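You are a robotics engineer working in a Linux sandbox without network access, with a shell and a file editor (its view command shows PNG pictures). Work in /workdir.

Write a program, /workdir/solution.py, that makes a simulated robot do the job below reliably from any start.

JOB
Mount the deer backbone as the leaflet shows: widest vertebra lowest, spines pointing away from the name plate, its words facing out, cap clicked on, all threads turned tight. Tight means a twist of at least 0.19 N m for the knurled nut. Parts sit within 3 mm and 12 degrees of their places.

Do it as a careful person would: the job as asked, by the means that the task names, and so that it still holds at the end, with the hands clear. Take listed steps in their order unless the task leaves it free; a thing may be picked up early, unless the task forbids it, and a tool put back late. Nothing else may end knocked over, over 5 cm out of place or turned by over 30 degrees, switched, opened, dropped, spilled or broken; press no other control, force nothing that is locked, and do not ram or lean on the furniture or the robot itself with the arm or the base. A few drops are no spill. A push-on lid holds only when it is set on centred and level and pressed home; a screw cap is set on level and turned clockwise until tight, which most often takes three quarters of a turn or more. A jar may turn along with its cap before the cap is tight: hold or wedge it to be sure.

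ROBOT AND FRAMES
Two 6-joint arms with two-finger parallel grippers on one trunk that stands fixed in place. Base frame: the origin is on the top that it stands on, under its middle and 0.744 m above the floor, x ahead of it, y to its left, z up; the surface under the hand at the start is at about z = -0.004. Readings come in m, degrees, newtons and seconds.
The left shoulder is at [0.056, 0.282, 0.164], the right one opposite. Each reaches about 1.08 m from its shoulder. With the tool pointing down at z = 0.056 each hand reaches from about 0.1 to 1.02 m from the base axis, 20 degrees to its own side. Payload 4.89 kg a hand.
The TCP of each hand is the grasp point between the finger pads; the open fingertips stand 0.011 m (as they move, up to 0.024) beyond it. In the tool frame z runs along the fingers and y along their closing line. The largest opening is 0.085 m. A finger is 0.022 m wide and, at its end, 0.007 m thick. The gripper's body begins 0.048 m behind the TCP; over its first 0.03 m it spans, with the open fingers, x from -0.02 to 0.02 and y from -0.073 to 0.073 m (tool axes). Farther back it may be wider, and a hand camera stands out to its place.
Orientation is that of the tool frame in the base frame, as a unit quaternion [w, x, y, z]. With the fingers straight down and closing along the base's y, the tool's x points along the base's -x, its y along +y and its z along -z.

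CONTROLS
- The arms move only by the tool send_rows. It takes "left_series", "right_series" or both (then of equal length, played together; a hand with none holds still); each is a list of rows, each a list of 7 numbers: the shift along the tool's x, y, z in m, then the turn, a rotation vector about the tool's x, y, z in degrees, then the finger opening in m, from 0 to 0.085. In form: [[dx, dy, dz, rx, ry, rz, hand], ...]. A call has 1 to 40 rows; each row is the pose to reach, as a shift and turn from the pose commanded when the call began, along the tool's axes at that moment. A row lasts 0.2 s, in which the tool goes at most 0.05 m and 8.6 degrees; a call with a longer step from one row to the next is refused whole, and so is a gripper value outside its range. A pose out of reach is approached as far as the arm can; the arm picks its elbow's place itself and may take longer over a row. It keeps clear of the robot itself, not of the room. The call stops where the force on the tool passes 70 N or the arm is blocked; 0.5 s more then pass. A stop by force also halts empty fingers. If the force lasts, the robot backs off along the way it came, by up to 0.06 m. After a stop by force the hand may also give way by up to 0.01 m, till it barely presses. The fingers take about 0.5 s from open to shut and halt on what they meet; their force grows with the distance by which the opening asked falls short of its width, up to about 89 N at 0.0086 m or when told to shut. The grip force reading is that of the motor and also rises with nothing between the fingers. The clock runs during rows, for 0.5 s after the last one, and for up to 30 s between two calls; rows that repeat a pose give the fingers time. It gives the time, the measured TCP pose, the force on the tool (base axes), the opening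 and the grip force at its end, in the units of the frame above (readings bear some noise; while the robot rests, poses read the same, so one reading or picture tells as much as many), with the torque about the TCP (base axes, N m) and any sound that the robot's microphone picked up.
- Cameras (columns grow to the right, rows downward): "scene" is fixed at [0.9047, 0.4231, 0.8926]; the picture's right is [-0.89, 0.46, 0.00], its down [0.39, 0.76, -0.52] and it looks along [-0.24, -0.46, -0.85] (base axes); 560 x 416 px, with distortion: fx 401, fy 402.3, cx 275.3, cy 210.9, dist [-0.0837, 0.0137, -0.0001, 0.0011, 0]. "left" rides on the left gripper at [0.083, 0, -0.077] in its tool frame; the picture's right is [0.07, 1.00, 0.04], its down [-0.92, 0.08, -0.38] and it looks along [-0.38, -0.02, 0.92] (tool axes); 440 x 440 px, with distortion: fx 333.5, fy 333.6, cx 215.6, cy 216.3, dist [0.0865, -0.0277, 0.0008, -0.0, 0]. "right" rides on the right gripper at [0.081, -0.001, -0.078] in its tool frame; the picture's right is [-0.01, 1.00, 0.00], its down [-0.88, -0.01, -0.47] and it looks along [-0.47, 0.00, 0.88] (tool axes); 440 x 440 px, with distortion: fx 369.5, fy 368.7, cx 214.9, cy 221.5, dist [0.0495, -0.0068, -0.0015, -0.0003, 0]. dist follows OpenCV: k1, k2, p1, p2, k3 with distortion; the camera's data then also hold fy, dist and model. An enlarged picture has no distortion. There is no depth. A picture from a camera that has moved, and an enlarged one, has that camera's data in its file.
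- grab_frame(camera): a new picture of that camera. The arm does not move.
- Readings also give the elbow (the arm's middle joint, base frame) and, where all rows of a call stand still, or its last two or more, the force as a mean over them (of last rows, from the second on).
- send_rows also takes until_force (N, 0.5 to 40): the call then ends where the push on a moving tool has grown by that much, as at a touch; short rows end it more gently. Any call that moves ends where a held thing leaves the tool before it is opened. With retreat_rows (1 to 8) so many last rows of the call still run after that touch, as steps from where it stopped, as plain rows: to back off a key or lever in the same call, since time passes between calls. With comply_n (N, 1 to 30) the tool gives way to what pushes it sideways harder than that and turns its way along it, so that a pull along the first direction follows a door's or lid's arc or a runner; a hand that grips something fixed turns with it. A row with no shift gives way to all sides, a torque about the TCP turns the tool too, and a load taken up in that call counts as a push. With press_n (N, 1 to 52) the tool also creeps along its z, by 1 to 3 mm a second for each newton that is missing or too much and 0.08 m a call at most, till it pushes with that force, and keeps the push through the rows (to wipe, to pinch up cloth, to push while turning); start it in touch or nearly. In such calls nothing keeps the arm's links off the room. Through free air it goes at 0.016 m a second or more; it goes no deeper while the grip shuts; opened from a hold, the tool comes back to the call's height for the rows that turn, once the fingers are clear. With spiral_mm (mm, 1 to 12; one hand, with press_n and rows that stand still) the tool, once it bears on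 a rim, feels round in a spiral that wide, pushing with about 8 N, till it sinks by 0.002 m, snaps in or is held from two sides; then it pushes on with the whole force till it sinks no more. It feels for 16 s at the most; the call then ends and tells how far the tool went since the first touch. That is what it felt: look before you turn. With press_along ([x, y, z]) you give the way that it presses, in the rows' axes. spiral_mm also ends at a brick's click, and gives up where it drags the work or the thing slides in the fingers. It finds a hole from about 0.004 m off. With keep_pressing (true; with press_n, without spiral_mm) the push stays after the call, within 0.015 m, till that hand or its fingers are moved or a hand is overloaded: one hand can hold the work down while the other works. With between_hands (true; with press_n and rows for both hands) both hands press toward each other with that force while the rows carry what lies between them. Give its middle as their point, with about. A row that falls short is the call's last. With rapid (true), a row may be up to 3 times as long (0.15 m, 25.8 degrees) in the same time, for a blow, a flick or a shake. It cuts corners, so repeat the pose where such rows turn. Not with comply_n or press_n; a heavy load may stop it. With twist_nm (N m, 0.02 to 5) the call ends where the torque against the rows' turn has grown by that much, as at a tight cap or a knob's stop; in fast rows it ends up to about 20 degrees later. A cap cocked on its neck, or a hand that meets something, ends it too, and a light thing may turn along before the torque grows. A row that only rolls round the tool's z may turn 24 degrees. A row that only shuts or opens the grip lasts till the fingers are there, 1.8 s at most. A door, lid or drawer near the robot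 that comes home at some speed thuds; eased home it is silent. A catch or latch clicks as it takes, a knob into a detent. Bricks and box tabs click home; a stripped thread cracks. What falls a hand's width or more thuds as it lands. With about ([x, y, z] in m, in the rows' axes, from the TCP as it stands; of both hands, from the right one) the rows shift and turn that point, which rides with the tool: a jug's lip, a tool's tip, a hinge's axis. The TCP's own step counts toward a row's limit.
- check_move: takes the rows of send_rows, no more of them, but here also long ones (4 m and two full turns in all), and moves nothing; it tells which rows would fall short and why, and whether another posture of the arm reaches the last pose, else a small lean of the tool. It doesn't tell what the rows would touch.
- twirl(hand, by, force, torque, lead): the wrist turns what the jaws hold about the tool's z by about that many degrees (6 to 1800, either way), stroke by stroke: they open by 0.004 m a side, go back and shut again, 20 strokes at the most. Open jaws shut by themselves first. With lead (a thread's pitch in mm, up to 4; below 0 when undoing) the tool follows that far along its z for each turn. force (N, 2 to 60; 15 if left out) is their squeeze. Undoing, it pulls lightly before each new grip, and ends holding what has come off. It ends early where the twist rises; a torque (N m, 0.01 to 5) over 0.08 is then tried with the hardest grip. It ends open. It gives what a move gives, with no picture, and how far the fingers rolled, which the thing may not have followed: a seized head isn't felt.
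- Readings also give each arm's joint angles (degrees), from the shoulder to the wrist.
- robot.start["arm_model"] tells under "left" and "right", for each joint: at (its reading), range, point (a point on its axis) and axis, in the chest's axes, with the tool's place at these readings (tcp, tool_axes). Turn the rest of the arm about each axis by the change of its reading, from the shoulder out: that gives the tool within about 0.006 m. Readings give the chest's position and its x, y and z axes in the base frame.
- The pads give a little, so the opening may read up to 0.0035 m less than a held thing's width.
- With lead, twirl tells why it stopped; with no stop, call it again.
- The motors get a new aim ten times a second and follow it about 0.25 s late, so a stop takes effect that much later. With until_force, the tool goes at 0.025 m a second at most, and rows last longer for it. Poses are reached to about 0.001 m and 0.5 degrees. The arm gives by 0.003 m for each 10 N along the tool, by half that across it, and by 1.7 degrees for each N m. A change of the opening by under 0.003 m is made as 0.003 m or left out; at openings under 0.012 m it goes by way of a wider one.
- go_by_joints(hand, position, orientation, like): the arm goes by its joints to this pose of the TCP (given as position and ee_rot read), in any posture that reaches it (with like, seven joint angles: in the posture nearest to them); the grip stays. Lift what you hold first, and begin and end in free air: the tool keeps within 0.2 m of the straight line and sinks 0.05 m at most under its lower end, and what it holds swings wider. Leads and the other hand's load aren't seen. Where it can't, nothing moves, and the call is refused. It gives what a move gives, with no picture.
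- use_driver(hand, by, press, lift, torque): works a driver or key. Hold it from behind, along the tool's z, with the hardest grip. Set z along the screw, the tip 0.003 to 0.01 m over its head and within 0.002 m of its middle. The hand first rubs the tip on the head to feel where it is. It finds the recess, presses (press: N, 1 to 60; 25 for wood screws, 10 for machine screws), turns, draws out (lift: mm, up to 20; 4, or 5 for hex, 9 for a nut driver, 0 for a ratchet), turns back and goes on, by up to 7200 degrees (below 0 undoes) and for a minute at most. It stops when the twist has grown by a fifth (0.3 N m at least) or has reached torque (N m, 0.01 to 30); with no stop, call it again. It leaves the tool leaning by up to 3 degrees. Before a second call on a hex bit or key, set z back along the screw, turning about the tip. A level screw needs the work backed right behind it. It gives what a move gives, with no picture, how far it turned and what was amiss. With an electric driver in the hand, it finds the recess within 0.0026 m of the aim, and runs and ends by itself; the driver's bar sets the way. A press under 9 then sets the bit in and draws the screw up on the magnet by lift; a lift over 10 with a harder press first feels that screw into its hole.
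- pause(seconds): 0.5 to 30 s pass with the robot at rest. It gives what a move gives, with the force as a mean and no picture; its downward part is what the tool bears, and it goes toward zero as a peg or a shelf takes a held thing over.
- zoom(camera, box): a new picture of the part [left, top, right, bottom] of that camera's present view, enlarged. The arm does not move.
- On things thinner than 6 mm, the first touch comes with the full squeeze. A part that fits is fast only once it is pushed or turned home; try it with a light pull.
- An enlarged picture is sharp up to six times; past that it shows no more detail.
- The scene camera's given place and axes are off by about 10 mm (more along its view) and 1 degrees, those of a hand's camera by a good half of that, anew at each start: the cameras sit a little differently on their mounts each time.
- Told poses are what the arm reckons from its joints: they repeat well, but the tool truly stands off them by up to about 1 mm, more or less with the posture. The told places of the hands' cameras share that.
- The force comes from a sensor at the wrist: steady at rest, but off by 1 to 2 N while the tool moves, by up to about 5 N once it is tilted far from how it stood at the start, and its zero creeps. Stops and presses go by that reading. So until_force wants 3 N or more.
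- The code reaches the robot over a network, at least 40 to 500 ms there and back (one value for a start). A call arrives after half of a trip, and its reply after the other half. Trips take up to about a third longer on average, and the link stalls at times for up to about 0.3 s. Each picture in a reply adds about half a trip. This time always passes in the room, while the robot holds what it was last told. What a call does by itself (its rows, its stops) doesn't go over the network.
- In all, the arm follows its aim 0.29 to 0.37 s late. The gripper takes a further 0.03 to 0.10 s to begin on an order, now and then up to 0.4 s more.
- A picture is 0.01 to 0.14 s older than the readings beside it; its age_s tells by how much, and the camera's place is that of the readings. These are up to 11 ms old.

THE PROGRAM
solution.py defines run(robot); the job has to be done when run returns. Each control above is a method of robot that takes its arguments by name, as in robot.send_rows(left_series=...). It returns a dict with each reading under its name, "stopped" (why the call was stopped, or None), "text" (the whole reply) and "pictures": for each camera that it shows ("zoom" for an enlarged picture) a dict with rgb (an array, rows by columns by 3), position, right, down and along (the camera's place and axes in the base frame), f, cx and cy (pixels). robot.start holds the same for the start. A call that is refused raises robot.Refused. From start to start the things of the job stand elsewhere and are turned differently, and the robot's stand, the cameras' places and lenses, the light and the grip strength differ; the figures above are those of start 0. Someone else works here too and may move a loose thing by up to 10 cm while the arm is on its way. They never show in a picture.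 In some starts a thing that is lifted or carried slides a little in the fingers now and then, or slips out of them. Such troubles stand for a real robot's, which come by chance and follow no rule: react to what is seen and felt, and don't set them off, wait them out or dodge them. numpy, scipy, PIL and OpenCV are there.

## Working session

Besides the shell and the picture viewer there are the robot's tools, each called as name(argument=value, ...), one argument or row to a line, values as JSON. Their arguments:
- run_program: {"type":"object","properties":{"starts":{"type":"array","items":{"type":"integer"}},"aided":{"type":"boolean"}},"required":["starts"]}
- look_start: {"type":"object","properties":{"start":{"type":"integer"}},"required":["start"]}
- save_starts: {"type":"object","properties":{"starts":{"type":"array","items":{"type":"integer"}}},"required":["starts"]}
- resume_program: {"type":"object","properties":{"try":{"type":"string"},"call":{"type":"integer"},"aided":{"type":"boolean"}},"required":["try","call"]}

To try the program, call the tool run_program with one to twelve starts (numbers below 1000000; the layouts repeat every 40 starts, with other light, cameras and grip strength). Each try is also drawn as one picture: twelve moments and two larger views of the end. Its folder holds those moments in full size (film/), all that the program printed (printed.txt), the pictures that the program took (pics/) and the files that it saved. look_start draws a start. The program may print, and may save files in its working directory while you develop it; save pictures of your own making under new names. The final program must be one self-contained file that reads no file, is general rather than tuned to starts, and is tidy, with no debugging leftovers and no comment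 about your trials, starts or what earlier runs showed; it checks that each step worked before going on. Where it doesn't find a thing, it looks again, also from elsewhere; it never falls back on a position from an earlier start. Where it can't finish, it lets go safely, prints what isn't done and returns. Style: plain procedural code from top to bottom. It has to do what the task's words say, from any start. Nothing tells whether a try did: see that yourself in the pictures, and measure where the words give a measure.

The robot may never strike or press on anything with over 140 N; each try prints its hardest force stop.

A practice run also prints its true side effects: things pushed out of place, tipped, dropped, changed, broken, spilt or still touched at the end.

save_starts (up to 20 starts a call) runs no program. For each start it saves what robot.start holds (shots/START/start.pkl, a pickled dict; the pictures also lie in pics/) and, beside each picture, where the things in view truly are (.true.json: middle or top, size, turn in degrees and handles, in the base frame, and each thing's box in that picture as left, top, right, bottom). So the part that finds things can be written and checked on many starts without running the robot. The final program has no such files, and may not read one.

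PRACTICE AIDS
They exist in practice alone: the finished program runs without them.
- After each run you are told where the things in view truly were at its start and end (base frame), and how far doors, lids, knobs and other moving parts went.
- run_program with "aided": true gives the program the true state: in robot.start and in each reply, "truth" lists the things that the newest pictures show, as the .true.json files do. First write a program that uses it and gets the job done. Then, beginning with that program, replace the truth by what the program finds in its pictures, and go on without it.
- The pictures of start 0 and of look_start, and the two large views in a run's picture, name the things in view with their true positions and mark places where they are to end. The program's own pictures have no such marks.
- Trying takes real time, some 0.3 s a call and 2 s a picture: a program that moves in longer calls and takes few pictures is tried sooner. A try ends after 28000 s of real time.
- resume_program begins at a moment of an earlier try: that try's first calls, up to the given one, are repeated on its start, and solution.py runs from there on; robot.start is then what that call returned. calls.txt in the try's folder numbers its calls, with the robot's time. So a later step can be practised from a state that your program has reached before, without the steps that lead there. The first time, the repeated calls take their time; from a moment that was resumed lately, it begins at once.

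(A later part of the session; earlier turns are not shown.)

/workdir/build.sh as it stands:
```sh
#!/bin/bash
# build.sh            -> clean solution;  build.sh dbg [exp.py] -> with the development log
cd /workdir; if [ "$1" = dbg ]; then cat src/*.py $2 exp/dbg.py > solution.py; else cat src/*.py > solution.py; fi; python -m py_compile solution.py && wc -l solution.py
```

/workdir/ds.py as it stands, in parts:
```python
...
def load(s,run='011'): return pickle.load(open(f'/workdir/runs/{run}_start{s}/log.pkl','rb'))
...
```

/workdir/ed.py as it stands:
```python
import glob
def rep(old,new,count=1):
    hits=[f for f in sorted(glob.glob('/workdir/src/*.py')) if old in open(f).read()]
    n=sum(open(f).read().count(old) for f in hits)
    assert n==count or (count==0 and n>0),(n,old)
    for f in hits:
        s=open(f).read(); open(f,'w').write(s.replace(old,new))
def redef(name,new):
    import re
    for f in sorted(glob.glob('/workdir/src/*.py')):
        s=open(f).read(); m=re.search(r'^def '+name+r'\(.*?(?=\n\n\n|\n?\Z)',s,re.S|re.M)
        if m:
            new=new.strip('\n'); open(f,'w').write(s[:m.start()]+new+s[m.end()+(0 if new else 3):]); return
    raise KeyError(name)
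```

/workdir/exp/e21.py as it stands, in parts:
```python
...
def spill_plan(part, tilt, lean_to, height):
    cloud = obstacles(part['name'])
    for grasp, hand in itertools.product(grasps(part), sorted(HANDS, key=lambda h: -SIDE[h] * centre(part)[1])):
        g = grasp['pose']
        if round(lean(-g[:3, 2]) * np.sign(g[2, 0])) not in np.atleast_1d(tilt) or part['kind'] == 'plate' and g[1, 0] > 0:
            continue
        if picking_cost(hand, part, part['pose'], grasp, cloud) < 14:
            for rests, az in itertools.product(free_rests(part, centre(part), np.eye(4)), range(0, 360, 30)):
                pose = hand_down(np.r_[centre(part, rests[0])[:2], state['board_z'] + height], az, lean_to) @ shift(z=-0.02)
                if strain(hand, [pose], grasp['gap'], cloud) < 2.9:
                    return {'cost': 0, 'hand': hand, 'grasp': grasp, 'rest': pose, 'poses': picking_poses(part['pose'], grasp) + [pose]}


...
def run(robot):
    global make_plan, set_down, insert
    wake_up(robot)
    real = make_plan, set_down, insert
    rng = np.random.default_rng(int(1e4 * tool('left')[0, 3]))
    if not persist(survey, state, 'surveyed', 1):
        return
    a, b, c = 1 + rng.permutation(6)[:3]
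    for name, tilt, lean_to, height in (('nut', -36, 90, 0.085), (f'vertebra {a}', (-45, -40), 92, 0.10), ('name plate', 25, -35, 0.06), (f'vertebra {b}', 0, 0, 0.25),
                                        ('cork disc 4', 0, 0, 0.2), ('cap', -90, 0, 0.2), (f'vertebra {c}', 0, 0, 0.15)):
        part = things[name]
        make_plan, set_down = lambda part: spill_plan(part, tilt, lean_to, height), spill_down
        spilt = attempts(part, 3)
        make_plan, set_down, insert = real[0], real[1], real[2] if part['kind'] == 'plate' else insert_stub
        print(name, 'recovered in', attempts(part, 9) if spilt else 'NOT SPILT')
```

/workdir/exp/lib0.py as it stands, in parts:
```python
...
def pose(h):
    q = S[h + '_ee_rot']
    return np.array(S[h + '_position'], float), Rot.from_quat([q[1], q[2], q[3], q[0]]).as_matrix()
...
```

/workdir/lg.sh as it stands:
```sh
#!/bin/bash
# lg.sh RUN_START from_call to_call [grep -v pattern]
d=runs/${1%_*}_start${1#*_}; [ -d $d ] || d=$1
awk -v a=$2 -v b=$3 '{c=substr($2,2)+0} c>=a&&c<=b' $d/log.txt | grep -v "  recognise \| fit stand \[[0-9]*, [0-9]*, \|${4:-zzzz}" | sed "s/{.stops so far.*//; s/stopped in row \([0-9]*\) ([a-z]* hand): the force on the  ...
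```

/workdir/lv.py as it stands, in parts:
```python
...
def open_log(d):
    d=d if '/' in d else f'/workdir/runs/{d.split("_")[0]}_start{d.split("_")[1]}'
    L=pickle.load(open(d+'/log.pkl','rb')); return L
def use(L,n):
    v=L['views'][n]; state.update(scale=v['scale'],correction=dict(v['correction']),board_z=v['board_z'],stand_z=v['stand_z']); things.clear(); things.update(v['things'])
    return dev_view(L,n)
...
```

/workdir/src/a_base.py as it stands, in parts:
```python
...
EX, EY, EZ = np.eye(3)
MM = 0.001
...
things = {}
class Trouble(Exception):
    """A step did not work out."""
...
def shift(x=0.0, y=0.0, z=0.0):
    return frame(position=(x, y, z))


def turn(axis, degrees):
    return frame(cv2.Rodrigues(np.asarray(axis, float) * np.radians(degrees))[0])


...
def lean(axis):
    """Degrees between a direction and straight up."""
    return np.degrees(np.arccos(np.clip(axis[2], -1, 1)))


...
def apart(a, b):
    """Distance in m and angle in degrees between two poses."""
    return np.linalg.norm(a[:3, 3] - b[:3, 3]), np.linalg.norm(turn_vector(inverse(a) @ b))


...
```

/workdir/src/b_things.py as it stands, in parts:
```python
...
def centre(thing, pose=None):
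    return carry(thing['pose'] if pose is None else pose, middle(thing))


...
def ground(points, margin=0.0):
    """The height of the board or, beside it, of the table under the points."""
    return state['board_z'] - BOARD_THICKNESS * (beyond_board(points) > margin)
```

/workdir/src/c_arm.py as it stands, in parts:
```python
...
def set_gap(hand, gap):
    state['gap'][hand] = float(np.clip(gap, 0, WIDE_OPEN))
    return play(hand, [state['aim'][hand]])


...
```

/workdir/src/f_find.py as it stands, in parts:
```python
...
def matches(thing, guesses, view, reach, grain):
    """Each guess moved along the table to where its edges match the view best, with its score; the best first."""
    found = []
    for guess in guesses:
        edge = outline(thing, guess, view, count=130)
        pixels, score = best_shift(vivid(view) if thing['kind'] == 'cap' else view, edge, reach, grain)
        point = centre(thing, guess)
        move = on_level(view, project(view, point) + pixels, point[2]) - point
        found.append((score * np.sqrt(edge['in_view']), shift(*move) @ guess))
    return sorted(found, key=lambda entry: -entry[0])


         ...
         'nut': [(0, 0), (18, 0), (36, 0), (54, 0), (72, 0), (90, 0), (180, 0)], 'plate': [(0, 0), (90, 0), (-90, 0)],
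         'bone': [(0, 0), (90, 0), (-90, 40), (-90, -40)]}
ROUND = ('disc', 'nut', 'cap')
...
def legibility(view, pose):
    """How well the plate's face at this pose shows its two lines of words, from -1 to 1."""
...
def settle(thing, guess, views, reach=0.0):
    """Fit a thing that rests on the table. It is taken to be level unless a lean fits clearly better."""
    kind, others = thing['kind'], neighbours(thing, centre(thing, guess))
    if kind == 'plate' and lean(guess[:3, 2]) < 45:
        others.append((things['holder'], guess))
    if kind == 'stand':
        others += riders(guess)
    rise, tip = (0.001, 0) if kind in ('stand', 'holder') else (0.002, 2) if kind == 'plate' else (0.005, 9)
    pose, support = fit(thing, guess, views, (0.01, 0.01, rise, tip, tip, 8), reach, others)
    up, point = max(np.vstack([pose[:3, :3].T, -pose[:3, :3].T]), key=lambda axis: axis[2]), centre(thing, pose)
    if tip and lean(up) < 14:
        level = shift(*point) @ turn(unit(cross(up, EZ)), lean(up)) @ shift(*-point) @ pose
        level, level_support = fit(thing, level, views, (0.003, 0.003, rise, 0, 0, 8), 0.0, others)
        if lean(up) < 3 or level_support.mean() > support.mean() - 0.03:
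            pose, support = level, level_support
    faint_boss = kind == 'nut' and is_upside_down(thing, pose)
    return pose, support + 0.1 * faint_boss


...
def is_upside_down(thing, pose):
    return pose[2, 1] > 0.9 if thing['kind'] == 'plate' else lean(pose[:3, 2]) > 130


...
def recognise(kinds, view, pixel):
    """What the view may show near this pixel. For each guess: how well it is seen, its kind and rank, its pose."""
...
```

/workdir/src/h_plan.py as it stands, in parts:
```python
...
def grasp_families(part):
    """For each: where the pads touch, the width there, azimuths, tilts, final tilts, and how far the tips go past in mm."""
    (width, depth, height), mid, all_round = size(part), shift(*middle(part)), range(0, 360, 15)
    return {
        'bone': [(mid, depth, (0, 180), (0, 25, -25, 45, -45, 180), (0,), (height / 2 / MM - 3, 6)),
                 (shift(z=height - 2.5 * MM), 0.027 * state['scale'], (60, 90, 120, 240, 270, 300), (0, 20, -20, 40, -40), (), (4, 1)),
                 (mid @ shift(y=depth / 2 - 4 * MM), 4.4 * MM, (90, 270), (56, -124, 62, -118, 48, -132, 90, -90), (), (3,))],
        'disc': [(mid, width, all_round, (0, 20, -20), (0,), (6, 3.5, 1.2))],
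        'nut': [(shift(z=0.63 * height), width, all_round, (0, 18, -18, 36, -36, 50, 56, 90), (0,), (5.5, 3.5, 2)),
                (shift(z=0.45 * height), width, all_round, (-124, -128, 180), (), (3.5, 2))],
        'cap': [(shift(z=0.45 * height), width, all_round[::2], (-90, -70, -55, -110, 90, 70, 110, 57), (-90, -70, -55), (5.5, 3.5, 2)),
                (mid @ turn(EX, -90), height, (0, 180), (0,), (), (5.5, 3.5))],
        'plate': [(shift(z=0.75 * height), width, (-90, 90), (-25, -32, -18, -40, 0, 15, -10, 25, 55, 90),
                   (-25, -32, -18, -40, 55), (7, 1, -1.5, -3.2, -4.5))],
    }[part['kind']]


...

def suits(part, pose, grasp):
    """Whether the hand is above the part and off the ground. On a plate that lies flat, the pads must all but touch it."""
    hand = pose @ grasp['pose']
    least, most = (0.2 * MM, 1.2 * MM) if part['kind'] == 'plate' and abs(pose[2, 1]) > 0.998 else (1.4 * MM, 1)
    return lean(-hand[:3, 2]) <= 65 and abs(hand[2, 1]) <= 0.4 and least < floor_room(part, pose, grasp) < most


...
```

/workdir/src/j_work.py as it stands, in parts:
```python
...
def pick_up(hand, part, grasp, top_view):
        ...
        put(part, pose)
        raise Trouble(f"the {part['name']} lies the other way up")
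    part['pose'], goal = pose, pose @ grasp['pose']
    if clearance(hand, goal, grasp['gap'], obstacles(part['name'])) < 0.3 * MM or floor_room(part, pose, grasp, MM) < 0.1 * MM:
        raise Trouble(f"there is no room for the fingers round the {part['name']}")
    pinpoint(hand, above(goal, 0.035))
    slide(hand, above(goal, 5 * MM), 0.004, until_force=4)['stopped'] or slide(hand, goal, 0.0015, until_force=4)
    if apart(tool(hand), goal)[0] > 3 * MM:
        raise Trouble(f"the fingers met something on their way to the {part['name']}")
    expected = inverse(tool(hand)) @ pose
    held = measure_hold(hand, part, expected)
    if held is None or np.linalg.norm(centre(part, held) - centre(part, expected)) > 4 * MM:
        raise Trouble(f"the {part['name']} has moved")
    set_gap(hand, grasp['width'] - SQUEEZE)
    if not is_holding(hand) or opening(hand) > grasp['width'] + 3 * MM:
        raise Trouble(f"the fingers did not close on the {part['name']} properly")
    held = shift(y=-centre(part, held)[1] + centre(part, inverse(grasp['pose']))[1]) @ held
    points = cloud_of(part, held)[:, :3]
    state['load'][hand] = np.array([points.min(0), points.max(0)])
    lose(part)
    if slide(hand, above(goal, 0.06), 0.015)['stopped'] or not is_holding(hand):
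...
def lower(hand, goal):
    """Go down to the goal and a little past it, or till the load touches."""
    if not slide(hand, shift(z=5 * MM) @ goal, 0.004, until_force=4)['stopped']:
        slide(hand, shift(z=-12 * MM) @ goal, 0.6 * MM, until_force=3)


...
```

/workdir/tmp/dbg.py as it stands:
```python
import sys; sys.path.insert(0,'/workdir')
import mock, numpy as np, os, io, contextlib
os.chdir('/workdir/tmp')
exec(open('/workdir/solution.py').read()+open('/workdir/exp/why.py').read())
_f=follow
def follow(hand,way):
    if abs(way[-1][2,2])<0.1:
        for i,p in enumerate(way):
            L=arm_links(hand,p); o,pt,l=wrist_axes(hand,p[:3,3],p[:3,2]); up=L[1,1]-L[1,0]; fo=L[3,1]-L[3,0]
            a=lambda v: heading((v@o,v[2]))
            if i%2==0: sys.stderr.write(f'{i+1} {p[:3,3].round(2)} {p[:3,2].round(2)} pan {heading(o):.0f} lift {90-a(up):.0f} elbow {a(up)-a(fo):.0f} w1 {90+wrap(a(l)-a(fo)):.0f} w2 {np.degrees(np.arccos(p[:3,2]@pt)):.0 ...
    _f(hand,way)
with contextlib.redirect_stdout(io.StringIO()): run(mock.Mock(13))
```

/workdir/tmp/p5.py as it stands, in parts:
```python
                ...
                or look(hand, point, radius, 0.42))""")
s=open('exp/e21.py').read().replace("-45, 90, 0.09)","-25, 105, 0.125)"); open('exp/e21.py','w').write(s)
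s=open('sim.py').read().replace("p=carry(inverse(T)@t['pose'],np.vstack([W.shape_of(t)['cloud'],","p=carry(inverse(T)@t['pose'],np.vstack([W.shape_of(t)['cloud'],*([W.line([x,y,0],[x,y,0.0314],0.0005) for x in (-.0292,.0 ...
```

```bash
cd /workdir && cp -r src old/src8 && PYTHONPATH=. python - <<'E'
from ed import *
rep("""         'bone': [(0, 0), (90, 0), (-90, 40), (-90, -40)]}""",
    """         'bone': [(0, 0), (90, 7), (90, -7), (-90, 45), (-90, -45), (-90, 63), (-90, -63)]}""")
rep("""    faint_boss = kind == 'nut' and is_upside_down(thing, pose)
    return pose, support + 0.1 * faint_boss
""","""    faint_edges = kind == 'nut' and is_upside_down(thing, pose) or kind == 'bone' and abs(pose[2, 2]) < 0.5
    return pose, support + faint_edges * np.minimum(0.35 * support, 0.12)
""")
rep("""    found = []
    for kind in kinds:
        model = {'kind': kind, 'rank': 3}
""","""    found, missing = [], [thing['rank'] for thing in things.values() if thing['kind'] == 'bone' and thing['pose'] is None]
    for kind in kinds:
        model = {'kind': kind, 'rank': missing[0] if len(missing) == 1 else 3}
""")
rep("""                 (mid @ shift(y=depth / 2 - 4 * MM), 4.4 * MM, (90, 270), (56, -124, 62, -118, 48, -132, 90, -90), (), (3,))],
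""","""                 (mid @ shift(y=depth / 2 - 4 * MM), 4.4 * MM, (90, 270), (56, -124, 62, -118, 48, -132, 90, -90), (), (3,)),
                 (shift(z=height / 2) @ turn(EX, -90), height, (0, 180), (60, -60), (), (2,))],
""")
rep("""def suits(part, pose, grasp):
    \"\"\"Whether the hand is above the part and off the ground. On a plate that lies flat, the pads must all but touch it.\"\"\"
    hand = pose @ grasp['pose']
    least, most = (0.2 * MM, 1.2 * MM) if part['kind'] == 'plate' and abs(pose[2, 1]) > 0.998 else (1.4 * MM, 1)
""","""def is_flat_plate(part, pose):
    return part['kind'] == 'plate' and abs(pose[2, 1]) > 0.998


def suits(part, pose, grasp):
    \"\"\"Whether the hand is above the part and off the ground. For a flat plate, the fingertips have to reach the ground.\"\"\"
    hand = pose @ grasp['pose']
    least, most = (0.2 * MM, 2 * MM) if is_flat_plate(part, pose) else (1.4 * MM, 1)
""")
rep("""        raise Trouble(f"the fingers met something on their way to the {part['name']}")
    expected""","""        raise Trouble(f"the fingers met something on their way to the {part['name']}")
    if is_flat_plate(part, pose):
        set_gap(hand, grasp['width'] + 5 * MM)
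        lower(hand, goal)
    expected""")
E
grep -n "def middle" -A8 src/b_things.py; grep -n "def size" -A4 src/b_things.py; cat > tmp/bel2.py <<'E'
exec(open('/workdir/lv.py').read().split("if __name__")[0])
import time
L=open_log('021_1'); p0=pickle.load(open('/workdir/tmp/bel.pkl','rb'))
for n in [108,110,111,123,124,130,137,138,139,144,145,146,147,151,152,153,109,112,113,114,116,117,121,127,131,133]:
    v=use(L,n); things['vertebra 6']['pose']=None; t=time.time()
    F=recognise(['bone'],v,np.array([220,220.])); s,m,p=max(F,key=lambda e:e[0])
    print(n,round(s,2),m['rank'],np.round(apart(p,p0),3),np.round([f[0] for f in F],2),round(time.time()-t,1))
E
OMP_NUM_THREADS=1 python tmp/bel2.py
```

```text
161:def middle(thing):
162-    """The middle of a thing's bounding box, in its own frame."""
163-    return shape_of(thing)['middle'] * scale_of(thing)
164-
165-
166-def centre(thing, pose=None):
167-    return carry(thing['pose'] if pose is None else pose, middle(thing))
168-
169-
157:def size(thing):
158-    return shape_of(thing)['size'] * scale_of(thing)
159-
160-
161-def middle(thing):
108 0.58 5 [0.   0.38] [0.58 0.13 0.21 0.16 0.18 0.41 0.55] 2.1
110 0.53 5 [0.   0.47] [0.51 0.18 0.24 0.22 0.23 0.26 0.53] 1.7
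111 0.54 5 [0.  0.5] [0.54 0.26 0.25 0.2  0.25 0.37 0.54] 1.8
123 0.53 5 [0.   0.97] [0.53 0.16 0.19 0.18 0.23 0.39 0.52] 1.9
124 0.54 5 [0.   0.26] [0.53 0.23 0.15 0.16 0.25 0.32 0.54] 1.8
130 0.53 5 [0.   1.45] [0.53 0.21 0.22 0.28 0.22 0.34 0.53] 1.9
137 0.52 5 [0.   0.29] [0.52 0.2  0.27 0.28 0.37 0.41 0.51] 1.7
138 0.56 5 [0.   0.42] [0.52 0.15 0.21 0.26 0.31 0.46 0.56] 1.7
139 0.54 5 [0.  0.5] [0.51 0.16 0.24 0.3  0.33 0.41 0.54] 1.6
144 0.56 5 [0.  0.5] [0.56 0.22 0.23 0.23 0.39 0.41 0.5 ] 1.9
145 0.55 5 [0.  0.4] [0.55 0.22 0.28 0.34 0.37 0.43 0.54] 1.8
146 0.54 5 [0.   0.16] [0.54 0.19 0.2  0.36 0.41 0.45 0.51] 2.0
147 0.54 5 [0.   0.09] [0.53 0.26 0.28 0.34 0.38 0.44 0.54] 2.2
151 0.56 5 [0.   0.57] [0.56 0.16 0.3  0.35 0.38 0.41 0.55] 2.1
152 0.57 5 [0.   0.91] [0.57 0.28 0.3  0.34 0.38 0.43 0.56] 2.0
153 0.52 5 [0.   1.14] [0.5  0.17 0.16 0.17 0.24 0.35 0.52] 2.3
109 0.23 5 [  0.21 127.86] [0.23 0.19 0.14 0.17 0.2  0.22 0.22] 0.9
112 0.23 5 [  0.15 148.56] [0.23 0.11 0.17 0.17 0.14 0.13 0.23] 1.2
113 0.55 2 [  0.22 161.38] [0.26 0.24 0.29 0.55 0.33 0.3  0.26] 2.1
114 0.08 5 [  0.22 165.53] [0.08] 0.5
116 0.14 5 [  0.51 116.4 ] [0.14] 0.5
117 0.12 5 [ 0.42 98.63] [0.12] 0.5
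121 0.19 5 [  0.41 120.69] [0.19] 0.5
127 0.16 5 [  0.13 114.89] [0.16] 0.5
131 0.18 5 [  0.41 166.52] [0.18] 0.5
133 0.11 5 [  0.22 123.13] [0.11] 0.6
```

```bash
cd /workdir && cat tmp/flip.py; OMP_NUM_THREADS=1 python tmp/flip.py nut 021_4 021_10 021_6 020_49 020_91 020_84 020_50 2>&1 | cut -c1-150
```

```text
import sys
exec(open('/workdir/lv.py').read().split("if __name__")[0])
def twin(th,pose): return pose@shift(*middle(th))@turn(EY,180)@shift(*-middle(th))
for d in sys.argv[2:]:
    L=open_log(d); F=L['fits']; seen=set()
    for i,f in enumerate(F):
        if f['by']=='pick_up' and f['thing']['kind']==sys.argv[1] and len(f['views'])==2 and tuple(f['views']) not in seen:
            seen.add(tuple(f['views'])); th=f['thing']; a,b=f['views']
            use(L,b); V=[dev_view(L,a),dev_view(L,b)]
            if b+1>=len(L['views']) or 'measure_hold' not in L['views'][b+1]['tag']: continue
            V.append(dev_view(L,b+1))
            me=[t for t in things.values() if t['kind']==th['kind'] and t['rank']==th['rank']][0]
            out=[]
            for p in (f['pose'],twin(th,f['pose'])):
                q,s=settle(me,p,V[:2],0.004); q3,s3=settle(me,q,V,0.002)
                out.append(np.r_[s,s3[2]])
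            print(d,th['rank'],out[0],out[1],'diff',out[0]-out[1])
021_4 5 [0.67 0.73 0.76] [0.58 0.37 0.41] diff [0.09 0.36 0.35]
021_4 5 [0.7  0.71 0.72] [0.47 0.6  0.64] diff [0.23 0.11 0.09]
021_4 5 [0.64 0.65 0.68] [0.52 0.21 0.4 ] diff [0.12 0.45 0.27]
021_4 5 [0.7  0.68 0.72] [0.59 0.36 0.33] diff [0.11 0.32 0.38]
021_10 5 [0.7  0.72 0.7 ] [0.58 0.46 0.66] diff [0.12 0.26 0.04]
021_10 5 [0.72 0.7  0.71] [0.46 0.59 0.6 ] diff [0.26 0.11 0.11]
021_10 5 [0.7  0.65 0.75] [0.61 0.24 0.46] diff [0.09 0.42 0.29]
021_10 5 [0.67 0.72 0.71] [0.58 0.35 0.32] diff [0.09 0.37 0.39]
021_10 5 [0.69 0.74 0.71] [0.57 0.36 0.31] diff [0.12 0.38 0.4 ]
021_10 5 [0.67 0.67 0.73] [0.57 0.36 0.31] diff [0.1  0.32 0.41]
021_6 5 [0.62 0.68 0.79] [0.54 0.43 0.73] diff [0.08 0.25 0.05]
021_6 5 [0.67 0.68 0.66] [0.48 0.57 0.52] diff [0.19 0.11 0.14]
021_6 5 [0.65 0.6  0.69] [0.56 0.22 0.41] diff [0.1  0.38 0.28]
021_6 5 [0.62 0.57 0.72] [0.55 0.22 0.45] diff [0.07 0.35 0.27]
021_6 5 [0.64 0.68 0.7 ] [0.54 0.37 0.31] diff [0.09 0.31 0.38]
020_49 5 [0.59 0.64 0.73] [0.45 0.3  0.32] diff [0.14 0.34 0.41]
020_91 5 [0.65 0.68 0.66] [0.56 0.38 0.3 ] diff [0.09 0.3  0.36]
020_84 5 [0.65 0.69 0.78] [0.56 0.34 0.36] diff [0.09 0.35 0.42]
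020_50 5 [0.64 0.69 0.7 ] [0.56 0.42 0.31] diff [0.07 0.27 0.39]
020_50 5 [0.59 0.49 0.46] [0.63 0.7  0.71] diff [-0.05 -0.2  -0.25]
```

```bash
cd /workdir && python - <<'E'
s=open('exp/e21.py').read()
a=s.index("    for name, tilt, lean_to, height in"); b=s.index("        part = things[name]")
s=s[:a]+"""    for name, tilt, lean_to, height in (('name plate', 25, -35, 0.06) if a % 2 else ('name plate', -25, -25, 0.2), ('vertebra 6', 0, 0, 0.25), ('vertebra 5', 0, 10, 0.25), ('vertebra 4', 0, 20, 0.2)):
"""+s[b:]
s=s.replace("or part['kind'] == 'plate' and g[1, 0] > 0:","or part['kind'] == 'plate' and g[1, 0] > 0 and tilt > 0:")
open('exp/e22.py','w').write(s)
E
export OMP_NUM_THREADS=1
(EXP=/workdir/exp/e22.py OR=1 timeout 400 python sim.py 4 > tmp/o4.txt 2>&1 &) ; EXP=/workdir/exp/e22.py OR=1 timeout 400 python sim.py 6 > tmp/o10.txt 2>&1; sleep 15; cut -c1-150 tmp/o4.txt tmp/o10.txt | uniq -c; ./build.sh dbg exp/e22.py
```

```text
      1   SIM released plate from 0.061 up [0. 1. 0.]
      1   SIM released plate from 0.014 up [-0. -1. -0.]
      1 name plate recovered in 2
      1   SIM released bone from 0.3348 up [-0. -0.  1.]
      1   SIM released bone from -0.0 up [0. 0. 1.]
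      1 vertebra 6 recovered in 1
      3   Trouble: no hand can take the vertebra 5 where it lies
      1 vertebra 5 recovered in NOT SPILT
      3   Trouble: the hand cannot get over the vertebra 4
      1 vertebra 4 recovered in NOT SPILT
      1 t 233.25000000000023 calls 154 views 67 cpu 13
      1 START 4 sim time 234 calls 87 pics 67 cpu 12.3 on 1 leaflet [0. 0.]
      1   SIM released plate from 0.0611 up [-0.  1.  0.]
      1   SIM released plate from 0.0144 up [ 0. -1. -0.]
      1 name plate recovered in 2
      1   SIM released bone from 0.3382 up [-0. -0.  1.]
      1   SIM released bone from -0.0 up [-0.  0.  1.]
      1 vertebra 6 recovered in 1
      3   Trouble: no hand can take the vertebra 5 where it lies
      1 vertebra 5 recovered in NOT SPILT
      1   SIM released bone from 0.2872 up [-0. -0.  1.]
      1   SIM released bone from -0.0 up [-0.  0.  1.]
      1 vertebra 4 recovered in 1
      1 t 301.2500000000001 calls 192 views 77 cpu 13
      1 START 6 sim time 301 calls 115 pics 77 cpu 12.2 on 1 leaflet [0. 0.]
2278 solution.py
```

run_program(
  starts=[4,6,2,9],
  aided=true,
)

```text
start 4: the program ran to its end; ended at 704 s after 366 calls; force stops 0; side effects: none; picture: runs/022_start4/film.png
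truly, at the start (base frame, m): slate specimen stand middle [0.47, -0.07, 0.123], turned 103.0 degrees; loin vertebra middle [0.54, -0.424, 0.014], turned 50.0 degrees; cork disc middle [0.576, 0.169, 0.01], turned 93.0 degrees; loin vertebra middle [0.618, -0.178, 0.014], turned 132.0 degrees; cork disc middle [0.573, 0.235, 0.01], turned 113.0 degrees; loin vertebra middle [0.367, -0.181, 0.013], turned 27.0 degrees; cork disc middle [0.57, 0.294, 0.01], turned 93.0 degrees; loin vertebra middle [0.648, -0.407, 0.009], turned 72.0 degrees; cork disc middle [0.506, 0.165, 0.01], turned 97.0 degrees; loin vertebra middle [0.448, -0.311, 0.012], turned 7.0 degrees; cork disc middle [0.505, 0.226, 0.01], turned -68.0 degrees; loin vertebra middle [0.613, 0.012, 0.012], turned 27.0 degrees; name plate middle [0.58, 0.073, 0.016], turned -87.0 degrees; knurled nut middle [0.431, 0.13, 0.006], turned -163.0 degrees; acorn cap middle [0.511, 0.336, 0.007], turned -80.0 degrees; backbone project board middle [0.48, -0.052, 0.0], turned 93.0 degrees
truly, at the end (base frame, m): slate specimen stand middle [0.47, -0.07, 0.123], turned 103.0 degrees; loin vertebra middle [0.54, -0.424, 0.014], turned 50.0 degrees; cork disc middle [0.576, 0.169, 0.01], turned 93.0 degrees; loin vertebra middle [0.618, -0.178, 0.014], turned 132.0 degrees; cork disc middle [0.573, 0.235, 0.01], turned 113.0 degrees; loin vertebra middle [0.367, -0.181, 0.013], turned 27.0 degrees; cork disc middle [0.57, 0.294, 0.01], turned 93.0 degrees; loin vertebra middle [0.648, -0.407, 0.009], turned 72.0 degrees; cork disc middle [0.506, 0.165, 0.01], turned 97.0 degrees; loin vertebra middle [0.448, -0.311, 0.012], turned 7.0 degrees; cork disc middle [0.505, 0.226, 0.01], turned -68.0 degrees; loin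 vertebra middle [0.375, 0.252, 0.013], turned 170.0 degrees; name plate middle [0.391, 0.259, 0.015], turned 123.0 degrees; knurled nut middle [0.431, 0.13, 0.006], turned -163.0 degrees; acorn cap middle [0.511, 0.336, 0.007], turned -80.0 degrees; backbone project board middle [0.48, -0.052, 0.0], turned 93.0 degrees
  Trouble: stopped in row 18 (left hand): the held thing left the tool;
  Trouble: the name plate is not where it was
  Trouble: the name plate is not where it was
  Trouble: the name plate is not where it was
  Trouble: the name plate is not where it was
  Trouble: the name plate is not where it was
  Trouble: the name plate is not where it was
  Trouble: the name plate is not where it was
name plate recovered in None
  Trouble: the vertebra 6 is not where it was
  Trouble: the vertebra 6 is not where it was
  Trouble: no hand can take the vertebra 6 where it lies
  Trouble: no hand can take the vertebra 6 where it lies
  Trouble: no hand can take the vertebra 6 where it lies
  Trouble: no hand can take the vertebra 6 where it lies
  Trouble: no hand can take the vertebra 6 where it lies
  Trouble: no hand can take the vertebra 6 where it lies
vertebra 6 recovered in None
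  Trouble: no hand can take the vertebra 5 where it lies
  Trouble: no hand can take the vertebra 5 where it lies
  Trouble: no hand can take the vertebra 5 where it lies
vertebra 5 recovered in NOT SPILT
  Trouble: the hand cannot get over the vertebra 4
  Trouble: the hand cannot get over the vertebra 4
  Trouble: the hand cannot get over the vertebra 4
vertebra 4 recovered in NOT SPILT
t 703.5 calls 366 views 237 cpu 341

start 6: the program ran to its end; ended at 571 s after 310 calls; force stops 0; side effects: none; picture: runs/022_start6/film.png
truly, at the start (base frame, m): slate specimen stand middle [0.398, -0.088, 0.136], turned -73.0 degrees; loin vertebra middle [0.611, -0.303, 0.023], turned -69.0 degrees; cork disc middle [0.343, 0.177, 0.019], turned -66.0 degrees; loin vertebra middle [0.631, -0.127, 0.023], turned 113.0 degrees; cork disc middle [0.302, 0.234, 0.019], turned 130.0 degrees; loin vertebra middle [0.52, -0.163, 0.022], turned 40.0 degrees; cork disc middle [0.265, 0.279, 0.019], turned -41.0 degrees; loin vertebra middle [0.46, -0.304, 0.022], turned 47.0 degrees; cork disc middle [0.289, 0.134, 0.019], turned 107.0 degrees; loin vertebra middle [0.718, -0.261, 0.021], turned 19.0 degrees; cork disc middle [0.246, 0.186, 0.019], turned 147.0 degrees; loin vertebra middle [0.49, 0.077, 0.021], turned -64.0 degrees; name plate middle [0.407, 0.104, 0.025], turned -51.0 degrees; knurled nut middle [0.246, 0.001, 0.016], turned -106.0 degrees; acorn cap middle [0.184, 0.229, 0.016], turned -162.0 degrees; backbone project board middle [0.401, -0.061, 0.009], turned 129.0 degrees
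truly, at the end (base frame, m): slate specimen stand middle [0.399, -0.088, 0.136], turned -73.0 degrees; loin vertebra middle [0.611, -0.303, 0.023], turned -69.0 degrees; cork disc middle [0.343, 0.177, 0.019], turned -66.0 degrees; loin vertebra middle [0.631, -0.127, 0.023], turned 113.0 degrees; cork disc middle [0.302, 0.234, 0.019], turned 130.0 degrees; loin vertebra middle [0.52, -0.163, 0.022], turned 40.0 degrees; cork disc middle [0.265, 0.279, 0.019], turned -41.0 degrees; loin vertebra middle [0.492, -0.299, 0.022], turned 1.0 degrees; cork disc middle [0.29, 0.134, 0.019], turned 107.0 degrees; loin vertebra middle [0.719, -0.261, 0.021], turned 19.0 degrees; cork disc middle [0.246, 0.186, 0.019], turned 147.0 degrees; loin vertebra middle [0.166, 0.134, 0.021], turned 2.0 degrees; name plate middle [0.358, -0.1, 0.047], turned -73.0 degrees; knurled nut middle [0.246, 0.001, 0.016], turned -106.0 degrees; acorn cap middle [0.184, 0.229, 0.016], turned -162.0 degrees; backbone project board middle [0.401, -0.062, 0.009], turned 129.0 degrees
  Trouble: the arm fell short of its goal
  Trouble: there is no room for the fingers round the name plate
  Trouble: there is no room for the fingers round the name plate
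  Trouble: there is no room for the fingers round the name plate
name plate recovered in 9
vertebra 6 recovered in 1
  Trouble: the hand cannot get over the vertebra 5
  Trouble: the hand cannot get over the vertebra 5
  Trouble: the hand cannot get over the vertebra 5
vertebra 5 recovered in NOT SPILT
vertebra 4 recovered in 4
t 571.1 calls 310 views 120 cpu 118

start 2: the program ran to its end; ended at 487 s after 278 calls; force stops 0; side effects: none; picture: runs/022_start2/film.png
truly, at the start (base frame, m): slate specimen stand middle [0.505, 0.045, 0.124], turned -35.0 degrees; loin vertebra middle [0.467, -0.384, 0.014], turned -82.0 degrees; cork disc middle [0.631, 0.131, 0.01], turned -116.0 degrees; loin vertebra middle [0.581, -0.356, 0.014], turned -171.0 degrees; cork disc middle [0.643, 0.191, 0.01], turned -87.0 degrees; loin vertebra middle [0.417, -0.249, 0.013], turned -81.0 degrees; cork disc middle [0.647, 0.251, 0.01], turned 110.0 degrees; loin vertebra middle [0.595, -0.485, 0.013], turned -75.0 degrees; cork disc middle [0.568, 0.137, 0.01], turned 76.0 degrees; loin vertebra middle [0.313, -0.336, 0.012], turned 76.0 degrees; cork disc middle [0.571, 0.197, 0.01], turned -88.0 degrees; loin vertebra middle [0.605, -0.119, 0.012], turned 69.0 degrees; name plate middle [0.637, 0.041, 0.015], turned -89.0 degrees; knurled nut middle [0.52, 0.135, 0.007], turned -5.0 degrees; acorn cap middle [0.599, 0.312, 0.007], turned -21.0 degrees; backbone project board middle [0.498, -0.074, 0.0], turned 82.0 degrees
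truly, at the end (base frame, m): slate specimen stand middle [0.505, 0.045, 0.124], turned -35.0 degrees; loin vertebra middle [0.467, -0.384, 0.014], turned -82.0 degrees; cork disc middle [0.631, 0.131, 0.01], turned -116.0 degrees; loin vertebra middle [0.581, -0.356, 0.014], turned -171.0 degrees; cork disc middle [0.643, 0.191, 0.01], turned -87.0 degrees; loin vertebra middle [0.417, -0.249, 0.013], turned -81.0 degrees; cork disc middle [0.647, 0.251, 0.01], turned 110.0 degrees; loin vertebra middle [0.557, -0.244, 0.013], turned -89.0 degrees; cork disc middle [0.568, 0.137, 0.01], turned 76.0 degrees; loin vertebra middle [0.413, -0.103, 0.012], turned -90.0 degrees; cork disc middle [0.571, 0.197, 0.01], turned -88.0 degrees; loin vertebra middle [0.526, -0.142, 0.012], turned 72.0 degrees; name plate middle [0.637, 0.041, 0.015], turned -89.0 degrees; knurled nut middle [0.52, 0.135, 0.007], turned -5.0 degrees; acorn cap middle [0.599, 0.312, 0.007], turned -21.0 degrees; backbone project board middle [0.498, -0.074, 0.0], turned 82.0 degrees
  Trouble: no hand can take the name plate where it lies
  Trouble: no hand can take the name plate where it lies
  Trouble: no hand can take the name plate where it lies
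name plate recovered in NOT SPILT
vertebra 6 recovered in 1
vertebra 5 recovered in 2
  Trouble: the vertebra 4 lies the other way up
vertebra 4 recovered in 5
t 486.9 calls 278 views 115 cpu 102

start 9: the program ran to its end; ended at 581 s after 306 calls; force stops 0; side effects: none; picture: runs/022_start9/film.png
truly, at the start (base frame, m): slate specimen stand middle [0.438, 0.088, 0.13], turned -122.0 degrees; loin vertebra middle [0.679, -0.147, 0.018], turned -176.0 degrees; cork disc middle [0.617, 0.27, 0.014], turned -82.0 degrees; loin vertebra middle [0.589, -0.314, 0.018], turned 21.0 degrees; cork disc middle [0.605, 0.331, 0.014], turned 95.0 degrees; loin vertebra middle [0.686, -0.348, 0.017], turned 101.0 degrees; cork disc middle [0.599, 0.394, 0.014], turned -78.0 degrees; loin vertebra middle [0.517, -0.087, 0.017], turned -61.0 degrees; cork disc middle [0.545, 0.263, 0.014], turned -100.0 degrees; loin vertebra middle [0.432, -0.244, 0.016], turned 8.0 degrees; cork disc middle [0.537, 0.322, 0.014], turned -91.0 degrees; loin vertebra middle [0.648, -0.008, 0.016], turned 45.0 degrees; name plate middle [0.611, 0.154, 0.019], turned -71.0 degrees; knurled nut middle [0.679, 0.17, 0.004], turned -71.0 degrees; acorn cap middle [0.515, 0.445, 0.011], turned 18.0 degrees
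truly, at the end (base frame, m): slate specimen stand middle [0.438, 0.088, 0.13], turned -122.0 degrees; loin vertebra middle [0.679, -0.147, 0.018], turned -176.0 degrees; cork disc middle [0.617, 0.27, 0.014], turned -82.0 degrees; loin vertebra middle [0.589, -0.314, 0.018], turned 21.0 degrees; cork disc middle [0.605, 0.331, 0.014], turned 95.0 degrees; loin vertebra middle [0.686, -0.348, 0.017], turned 101.0 degrees; cork disc middle [0.599, 0.394, 0.014], turned -78.0 degrees; loin vertebra middle [0.594, -0.202, 0.017], turned 30.0 degrees; cork disc middle [0.545, 0.263, 0.014], turned -100.0 degrees; loin vertebra middle [0.487, -0.22, 0.016], turned -22.0 degrees; cork disc middle [0.537, 0.322, 0.014], turned -91.0 degrees; loin vertebra middle [0.613, 0.022, 0.016], turned 1.0 degrees; name plate middle [0.403, 0.111, 0.042], turned -122.0 degrees; knurled nut middle [0.679, 0.17, 0.004], turned -71.0 degrees; acorn cap middle [0.515, 0.445, 0.011], turned 18.0 degrees; backbone project board middle [0.53, 0.036, 0.003], turned 96.0 degrees
  Trouble: the name plate is not where it was
  Trouble: the name plate is not where it was
name plate recovered in 1
vertebra 6 recovered in 1
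vertebra 5 recovered in 1
  Trouble: the vertebra 4 lies the other way up
vertebra 4 recovered in 6
t 580.9 calls 306 views 129 cpu 121
```

```bash
cd /workdir && ./lg.sh 022_4 70 135 "scan\|moving_plan\|= recognise ..0.[0-3]" | cut -c1-150 | awk '/pick_up left/{n++} n>=1' | tail -52
```

```text
 197.7 c105 . l 6 <383.7 286.6 81.2 y-89.1 l122.0> g70.3/70.4 G 0.1 F [1.7, -1.1, -0.5] Q -0.15 
 197.7 c106 fit name plate [58, 59] <383.7 247.2 2.2 y-179.3 l90.0> -> <383.9 247.4 2.0 y-179.3 l89.2> [0.94 0.65]
 197.7 c106 fit name plate [58, 59] <383.9 247.4 2.2 y-179.3 l90.0> -> <383.9 247.4 2.1 y-179.3 l90.0> [0.94 0.65]
 199.6 c107 . l 4 <383.4 286.3 55.0 y-89.2 l121.9> g70.3/70.4 G 0.1 F [1.3, -0.9, -0.5] Q -0.1 
 202.1 c108 . l 8 {u4} <383.2 287.0 25.4 y-89.2 l121.9> g70.3/70.4 G 0.1 F [1.3, -0.8, -0.7] Q -0.11 
 203.7 c109 . l 4 {u4} <383.1 286.9 21.1 y-89.1 l122.0> g70.3/70.4 G 0.0 F [1.9, -1.0, -0.1] Q -0.19 
 204.9 c110 . l 1 <383.1 286.9 21.0 y-89.1 l122.0> g62.3/62.4 G 0.1 F [1.7, -0.8, -0.3] Q -0.16 
 206.1 c111 . l 2 {u4} <383.3 287.1 25.2 y-89.1 l122.0> g62.3/62.4 G 0.1 F [0.8, -0.7, -0.4] Q -0.08 
 209.6 c112 . l 28 {u3} <383.3 286.9 18.6 y-89.2 l121.9> g62.3/62.4 G 0.0 F [0.8, -0.9, -0.4] Q -0.05 STOP 14
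 209.6 c112 measure_hold left name plate <6.9 -0.1 42.3 y90.0 l148.1>
 209.6 c113 fit name plate [60] <6.9 -0.1 42.3 y90.0 l148.1> -> <5.9 -0.2 42.9 y90.2 l150.2> [0.5]
 209.6 c113 fit name plate [60] <5.9 -0.2 42.9 y90.2 l150.2> -> <5.9 -0.2 43.0 y90.2 l150.3> [0.48]
 209.6 c113 = measure_hold <5.9 -0.2 43.0 y90.2 l150.3>
 211.7 c114 . l 1 <383.6 287.4 19.4 y-89.2 l121.8> g52.3/57.6 G 33.8 F [0.1, -1.5, 4.5] Q -0.07 
 213.5 c115 . l 5 <383.2 286.3 80.9 y-89.7 l122.1> g52.3/57.6 G 33.9 F [1.3, -0.7, -0.9] Q -0.13 
 213.5 c115 = pick_up <5.9 -0.1 43.0 y90.2 l150.3>
 213.5 c115 set_down left name plate {g} <5.9 -0.1 43.0 y90.2 l150.3> <386.0 264.1 0.7 y120.0 l9.0>
 218.1 c116 . l 18 <366.9 252.7 77.2 y-150.0 l141.1> g52.3/52.8 G 0.0 F [0.1, 1.3, 1.4] Q -0.14 stopped in row 18 (left hand): the held thing left the
 218.1 c116 TROUBLE stopped in row 18 (left hand): the held thing left the tool; the commanded pose is now the measured one
 219.3 c117 . l 1 <366.9 252.6 77.2 y-150.0 l141.1> g70.3/70.8 G 0.0 F [0.1, 1.4, 1.5] Q -0.15 
 220.7 c118 . l 3 <367.2 252.6 137.5 y-150.0 l141.1> g70.3/70.8 G 0.0 F [-0.5, 0.8, 1.0] Q -0.13 
 220.7 c118 TROUBLE stopped in row 18 (left hand): the held thing left the tool; the commanded pose is now the measured one
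 220.7 c118 try_mounting name plate
 220.7 c118 search name plate
 226.1 c119 . l 22 <433.5 353.8 270.6 y60.3 l174.0> g85.0/85.2 G 0.0 F [0.1, 0.1, -0.6] Q -0.01 
 226.1 c121 = search [view61]
 226.1 c121 make_plan name plate
 226.1 c121 = make_plan {cost=0.4684 hand=left grasp={g} spin=0}
 226.1 c121 look_closely left name plate -177.0594
 232.2 c122 . l 16 <527.3 89.3 169.9 y165.9 l171.9> g85.0/85.2 G 0.1 F [-0.8, 0.7, 0.2] Q -0.04 
 232.2 c123 fit name plate [63] <572.5 78.6 1.4 y-88.8 l5.0> -> <570.0 78.5 2.3 y-88.7 l2.5> [0.4]
 232.2 c123 fit name plate [63] <570.0 79.2 2.3 y-88.7 l0.0> -> <569.9 79.4 2.2 y-88.0 l0.0> [0.37]
 232.2 c123 = recognise [[0.4246 plate3 <571.1 78.9 3.1 y-88.3 l3.8>]]
 232.2 c123 TROUBLE the name plate is not where it was
 232.2 c123 TROUBLE the name plate is not where it was
 232.2 c123 try_mounting name plate
 232.2 c123 search name plate
 234.7 c124 . l 4 <473.3 101.1 270.9 y165.7 l173.7> g85.0/85.2 G 0.1 F [-0.3, 0.8, -0.1] Q -0.04 
 234.7 c127 = search [view64]
 234.7 c127 make_plan name plate
 234.7 c127 = make_plan None
 234.7 c127 look_closely left name plate 0
 244.7 c128 . l 22 <531.1 84.4 158.4 y7.6 l159.0> g85.0/85.2 G 0.0 F [-0.2, 0.9, 1.4] Q -0.07 
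 246.0 c129 . l 2 <533.9 82.6 153.8 y0.2 l158.0> g85.0/85.2 G 0.0 F [-0.3, 0.8, 0.8] Q -0.06 
 246.0 c130 fit name plate [67] <574.6 72.7 33.1 y91.0 l174.7> -> <574.7 71.6 35.6 y92.4 l175.1> [0.45]
 246.0 c130 fit name plate [67] <575.9 71.1 35.7 y92.5 l180.0> -> <574.6 71.9 38.2 y92.6 l180.0> [0.48]
 246.0 c130 = recognise [[-0.3991 plate3 <579.0 71.2 2.0 y-87.3 l0.0>]]
 246.0 c130 TROUBLE the name plate is not where it was
 246.0 c130 TROUBLE the name plate is not where it was
 246.0 c130 try_mounting name plate
 246.0 c130 search name plate
 252.1 c131 . l 22 <479.7 126.9 270.6 y151.4 l173.8> g85.0/85.2 G 0.0 F [0.1, 0.1, 0.2] Q -0.01 
```

```bash
cd /workdir && cat > tmp/fp.py <<'E'
exec(open('/workdir/lv.py').read().split("if __name__")[0])
for d in sys.argv[1:]:
  L=open_log(d); out=[]
  for v in L['views']:
    if 'scan' not in v['tag'] and 'look_closely' not in v['tag']: continue
    T=[t for t in v['truth'] or [] if 'plate' in t['name']]
    H=L['things']['holder']['pose']
    def near(p):
        q=np.linalg.inv(v['told'])@np.r_[p,1]; return (abs(q[:2]/q[2]*v['f']+v['centre']-220)<110).all()
    true=bool(T) and near(T[0]['centre'])
    if not true and not (H is not None and near(H[:3,3])): continue
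    w=use(L,v['n']); things['name plate']['pose']=None
    (s,m,p),(hs,_,_)=recognise(['plate','holder'],w,np.array([220,220.]))
    ok=true and np.linalg.norm(centre(m,p)-T[0]['centre'])<0.01
    out.append(f"{v['n']}{v['tag'][-1]}:{'T' if ok else 'F'}{s:.2f}/{legibility(w,p):.2f}/l{lean(p[:3,2]):.0f}/h{hs:.2f}")
  print(d,' '.join(out[:22]))
E
OMP_NUM_THREADS=1 timeout 560 python tmp/fp.py 022_4 022_9 022_6 021_10 020_49 020_91 020_84 020_50
```

```text
022_4 25n:T0.68/0.70/l0/h0.40 30n:T0.64/0.66/l0/h0.42 39n:T0.64/0.69/l0/h0.66 40n:T0.53/0.59/l0/h0.37 49y:T0.91/0.93/l0/h0.49 53n:T0.76/-1.00/l86/h0.25 54y:T0.78/-1.00/l90/h0.16 58y:T0.80/-1.00/l90/h0.17 63y:F0.42/0.31/l4/h0.82 65n:F0.47/0.42/l5/h0.79 66n:F0.50/0.46/l175/h0.77 67y:F-0.50/-1.00/l0/h0.89 69n:F0.46/0.47/l174/h0.79 70n:F0.36/0.32/l5/h0.80 76n:F-0.45/-1.00/l0/h0.92 77n:F-0.42/-1.00/l0/h0.91 83n:F0.50/0.43/l180/h0.86 84n:F0.49/0.43/l180/h0.86 87n:T-0.48/-1.00/l0/h0.17 90n:F0.46/0.42/l180/h0.80 91n:F0.45/0.41/l180/h0.82 104n:F0.54/0.62/l4/h0.70
022_9 20n:F0.52/0.45/l180/h0.83 26n:F0.51/0.47/l180/h0.81 31n:F0.48/0.47/l180/h0.47 32n:F0.48/0.47/l180/h0.82 38n:F0.46/0.48/l180/h0.70 41n:F0.46/0.46/l180/h0.68 43n:F0.42/0.41/l180/h0.70 44n:F0.46/0.46/l180/h0.70 49y:F-0.47/-1.00/l0/h0.94 51n:F0.51/0.50/l173/h0.63 52y:F-0.47/-1.00/l0/h0.95 54n:F0.40/0.45/l180/h0.65 55n:T0.71/0.78/l0/h0.66 56y:T0.91/0.94/l0/h0.54 61n:T0.91/0.93/l0/h0.57 62y:T0.91/0.93/l0/h0.56
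022_6 25n:T0.64/0.67/l0/h0.64 27n:T0.62/0.64/l0/h0.60 47y:T0.90/0.93/l0/h0.53 51n:T0.75/-1.00/l86/h0.23 52y:T0.78/-1.00/l90/h0.17 56y:T0.82/0.94/l90/h0.46 57y:T0.88/0.85/l90/h0.30 59y:T0.88/0.85/l90/h0.26 61y:T0.88/0.85/l90/h0.26 78y:T0.88/0.85/l90/h0.31 79y:T0.88/0.85/l90/h0.28 83y:T0.90/0.93/l0/h0.43
021_10 25n:F0.44/0.40/l180/h0.86 26n:F0.46/0.40/l180/h0.87 29n:F0.42/0.38/l180/h0.86 35n:F0.38/0.37/l180/h0.79 36n:T0.78/0.85/l0/h0.81 41n:T0.77/0.85/l0/h0.80 91n:T0.27/0.08/l0/h0.38 92n:T0.29/0.12/l0/h0.38 98n:T-0.42/-1.00/l0/h0.81 99n:T-0.41/-1.00/l0/h0.81 105n:F0.42/0.36/l180/h0.89 106n:F0.41/0.36/l180/h0.87 112n:F0.41/0.39/l180/h0.83 113n:T0.79/0.87/l0/h0.80 114y:T0.91/0.93/l0/h0.89 118n:F-0.44/-1.00/l4/h0.65 119n:F-0.45/-1.00/l4/h0.59 120n:T0.77/-1.00/l94/h0.24 121y:T0.79/-1.00/l90/h0.16 122y:T0.79/-1.00/l90/h0.16 125y:T0.79/-1.00/l90/h0.15 128y:T0.79/-1.00/l90/h0.14
020_49 25n:F0.50/0.46/l180/h0.84 26n:F0.49/0.45/l177/h0.84 31n:F0.49/0.46/l180/h0.83 36n:F0.21/0.17/l180/h0.73 39n:F0.22/0.19/l180/h0.74 40n:F0.20/0.17/l180/h0.74 55n:F0.38/0.44/l0/h0.50 56n:F0.26/0.24/l180/h0.67 58n:F0.36/0.44/l90/h0.69 62n:T0.89/0.93/l0/h0.53 194y:T0.89/0.94/l0/h0.52 198y:T0.92/0.94/l0/h0.50
020_91 25n:F0.26/0.14/l5/h0.74 26n:F0.25/0.12/l5/h0.73 31n:F0.17/-1.00/l90/h0.73 37n:F0.31/0.29/l180/h0.72 38n:T0.81/0.87/l0/h0.72 194y:T0.90/0.93/l0/h0.77
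020_84 39n:T0.54/0.57/l0/h0.62 148y:F0.19/-1.00/l90/h0.21 180y:T0.90/0.93/l0/h0.49
020_50 5n:F0.67/0.74/l0/h0.51 6n:T0.69/0.77/l0/h0.51 7n:T0.62/0.67/l0/h0.52 10n:F0.35/0.20/l5/h0.61 14n:F0.35/0.23/l5/h0.58 19n:F0.71/0.81/l0/h0.50 20n:T0.65/0.69/l0/h0.50 21n:T0.67/0.77/l0/h0.47 34n:F0.83/0.91/l3/h0.61 35n:F0.77/0.85/l0/h0.61 38n:F0.41/0.39/l176/h0.62 40n:F0.22/0.18/l0/h0.17 83n:F0.40/0.35/l180/h0.83 85n:F0.42/0.62/l90/h0.82 98n:F0.40/0.36/l180/h0.83 99n:T0.77/0.87/l0/h0.82 483n:T0.84/0.90/l0/h0.23
```

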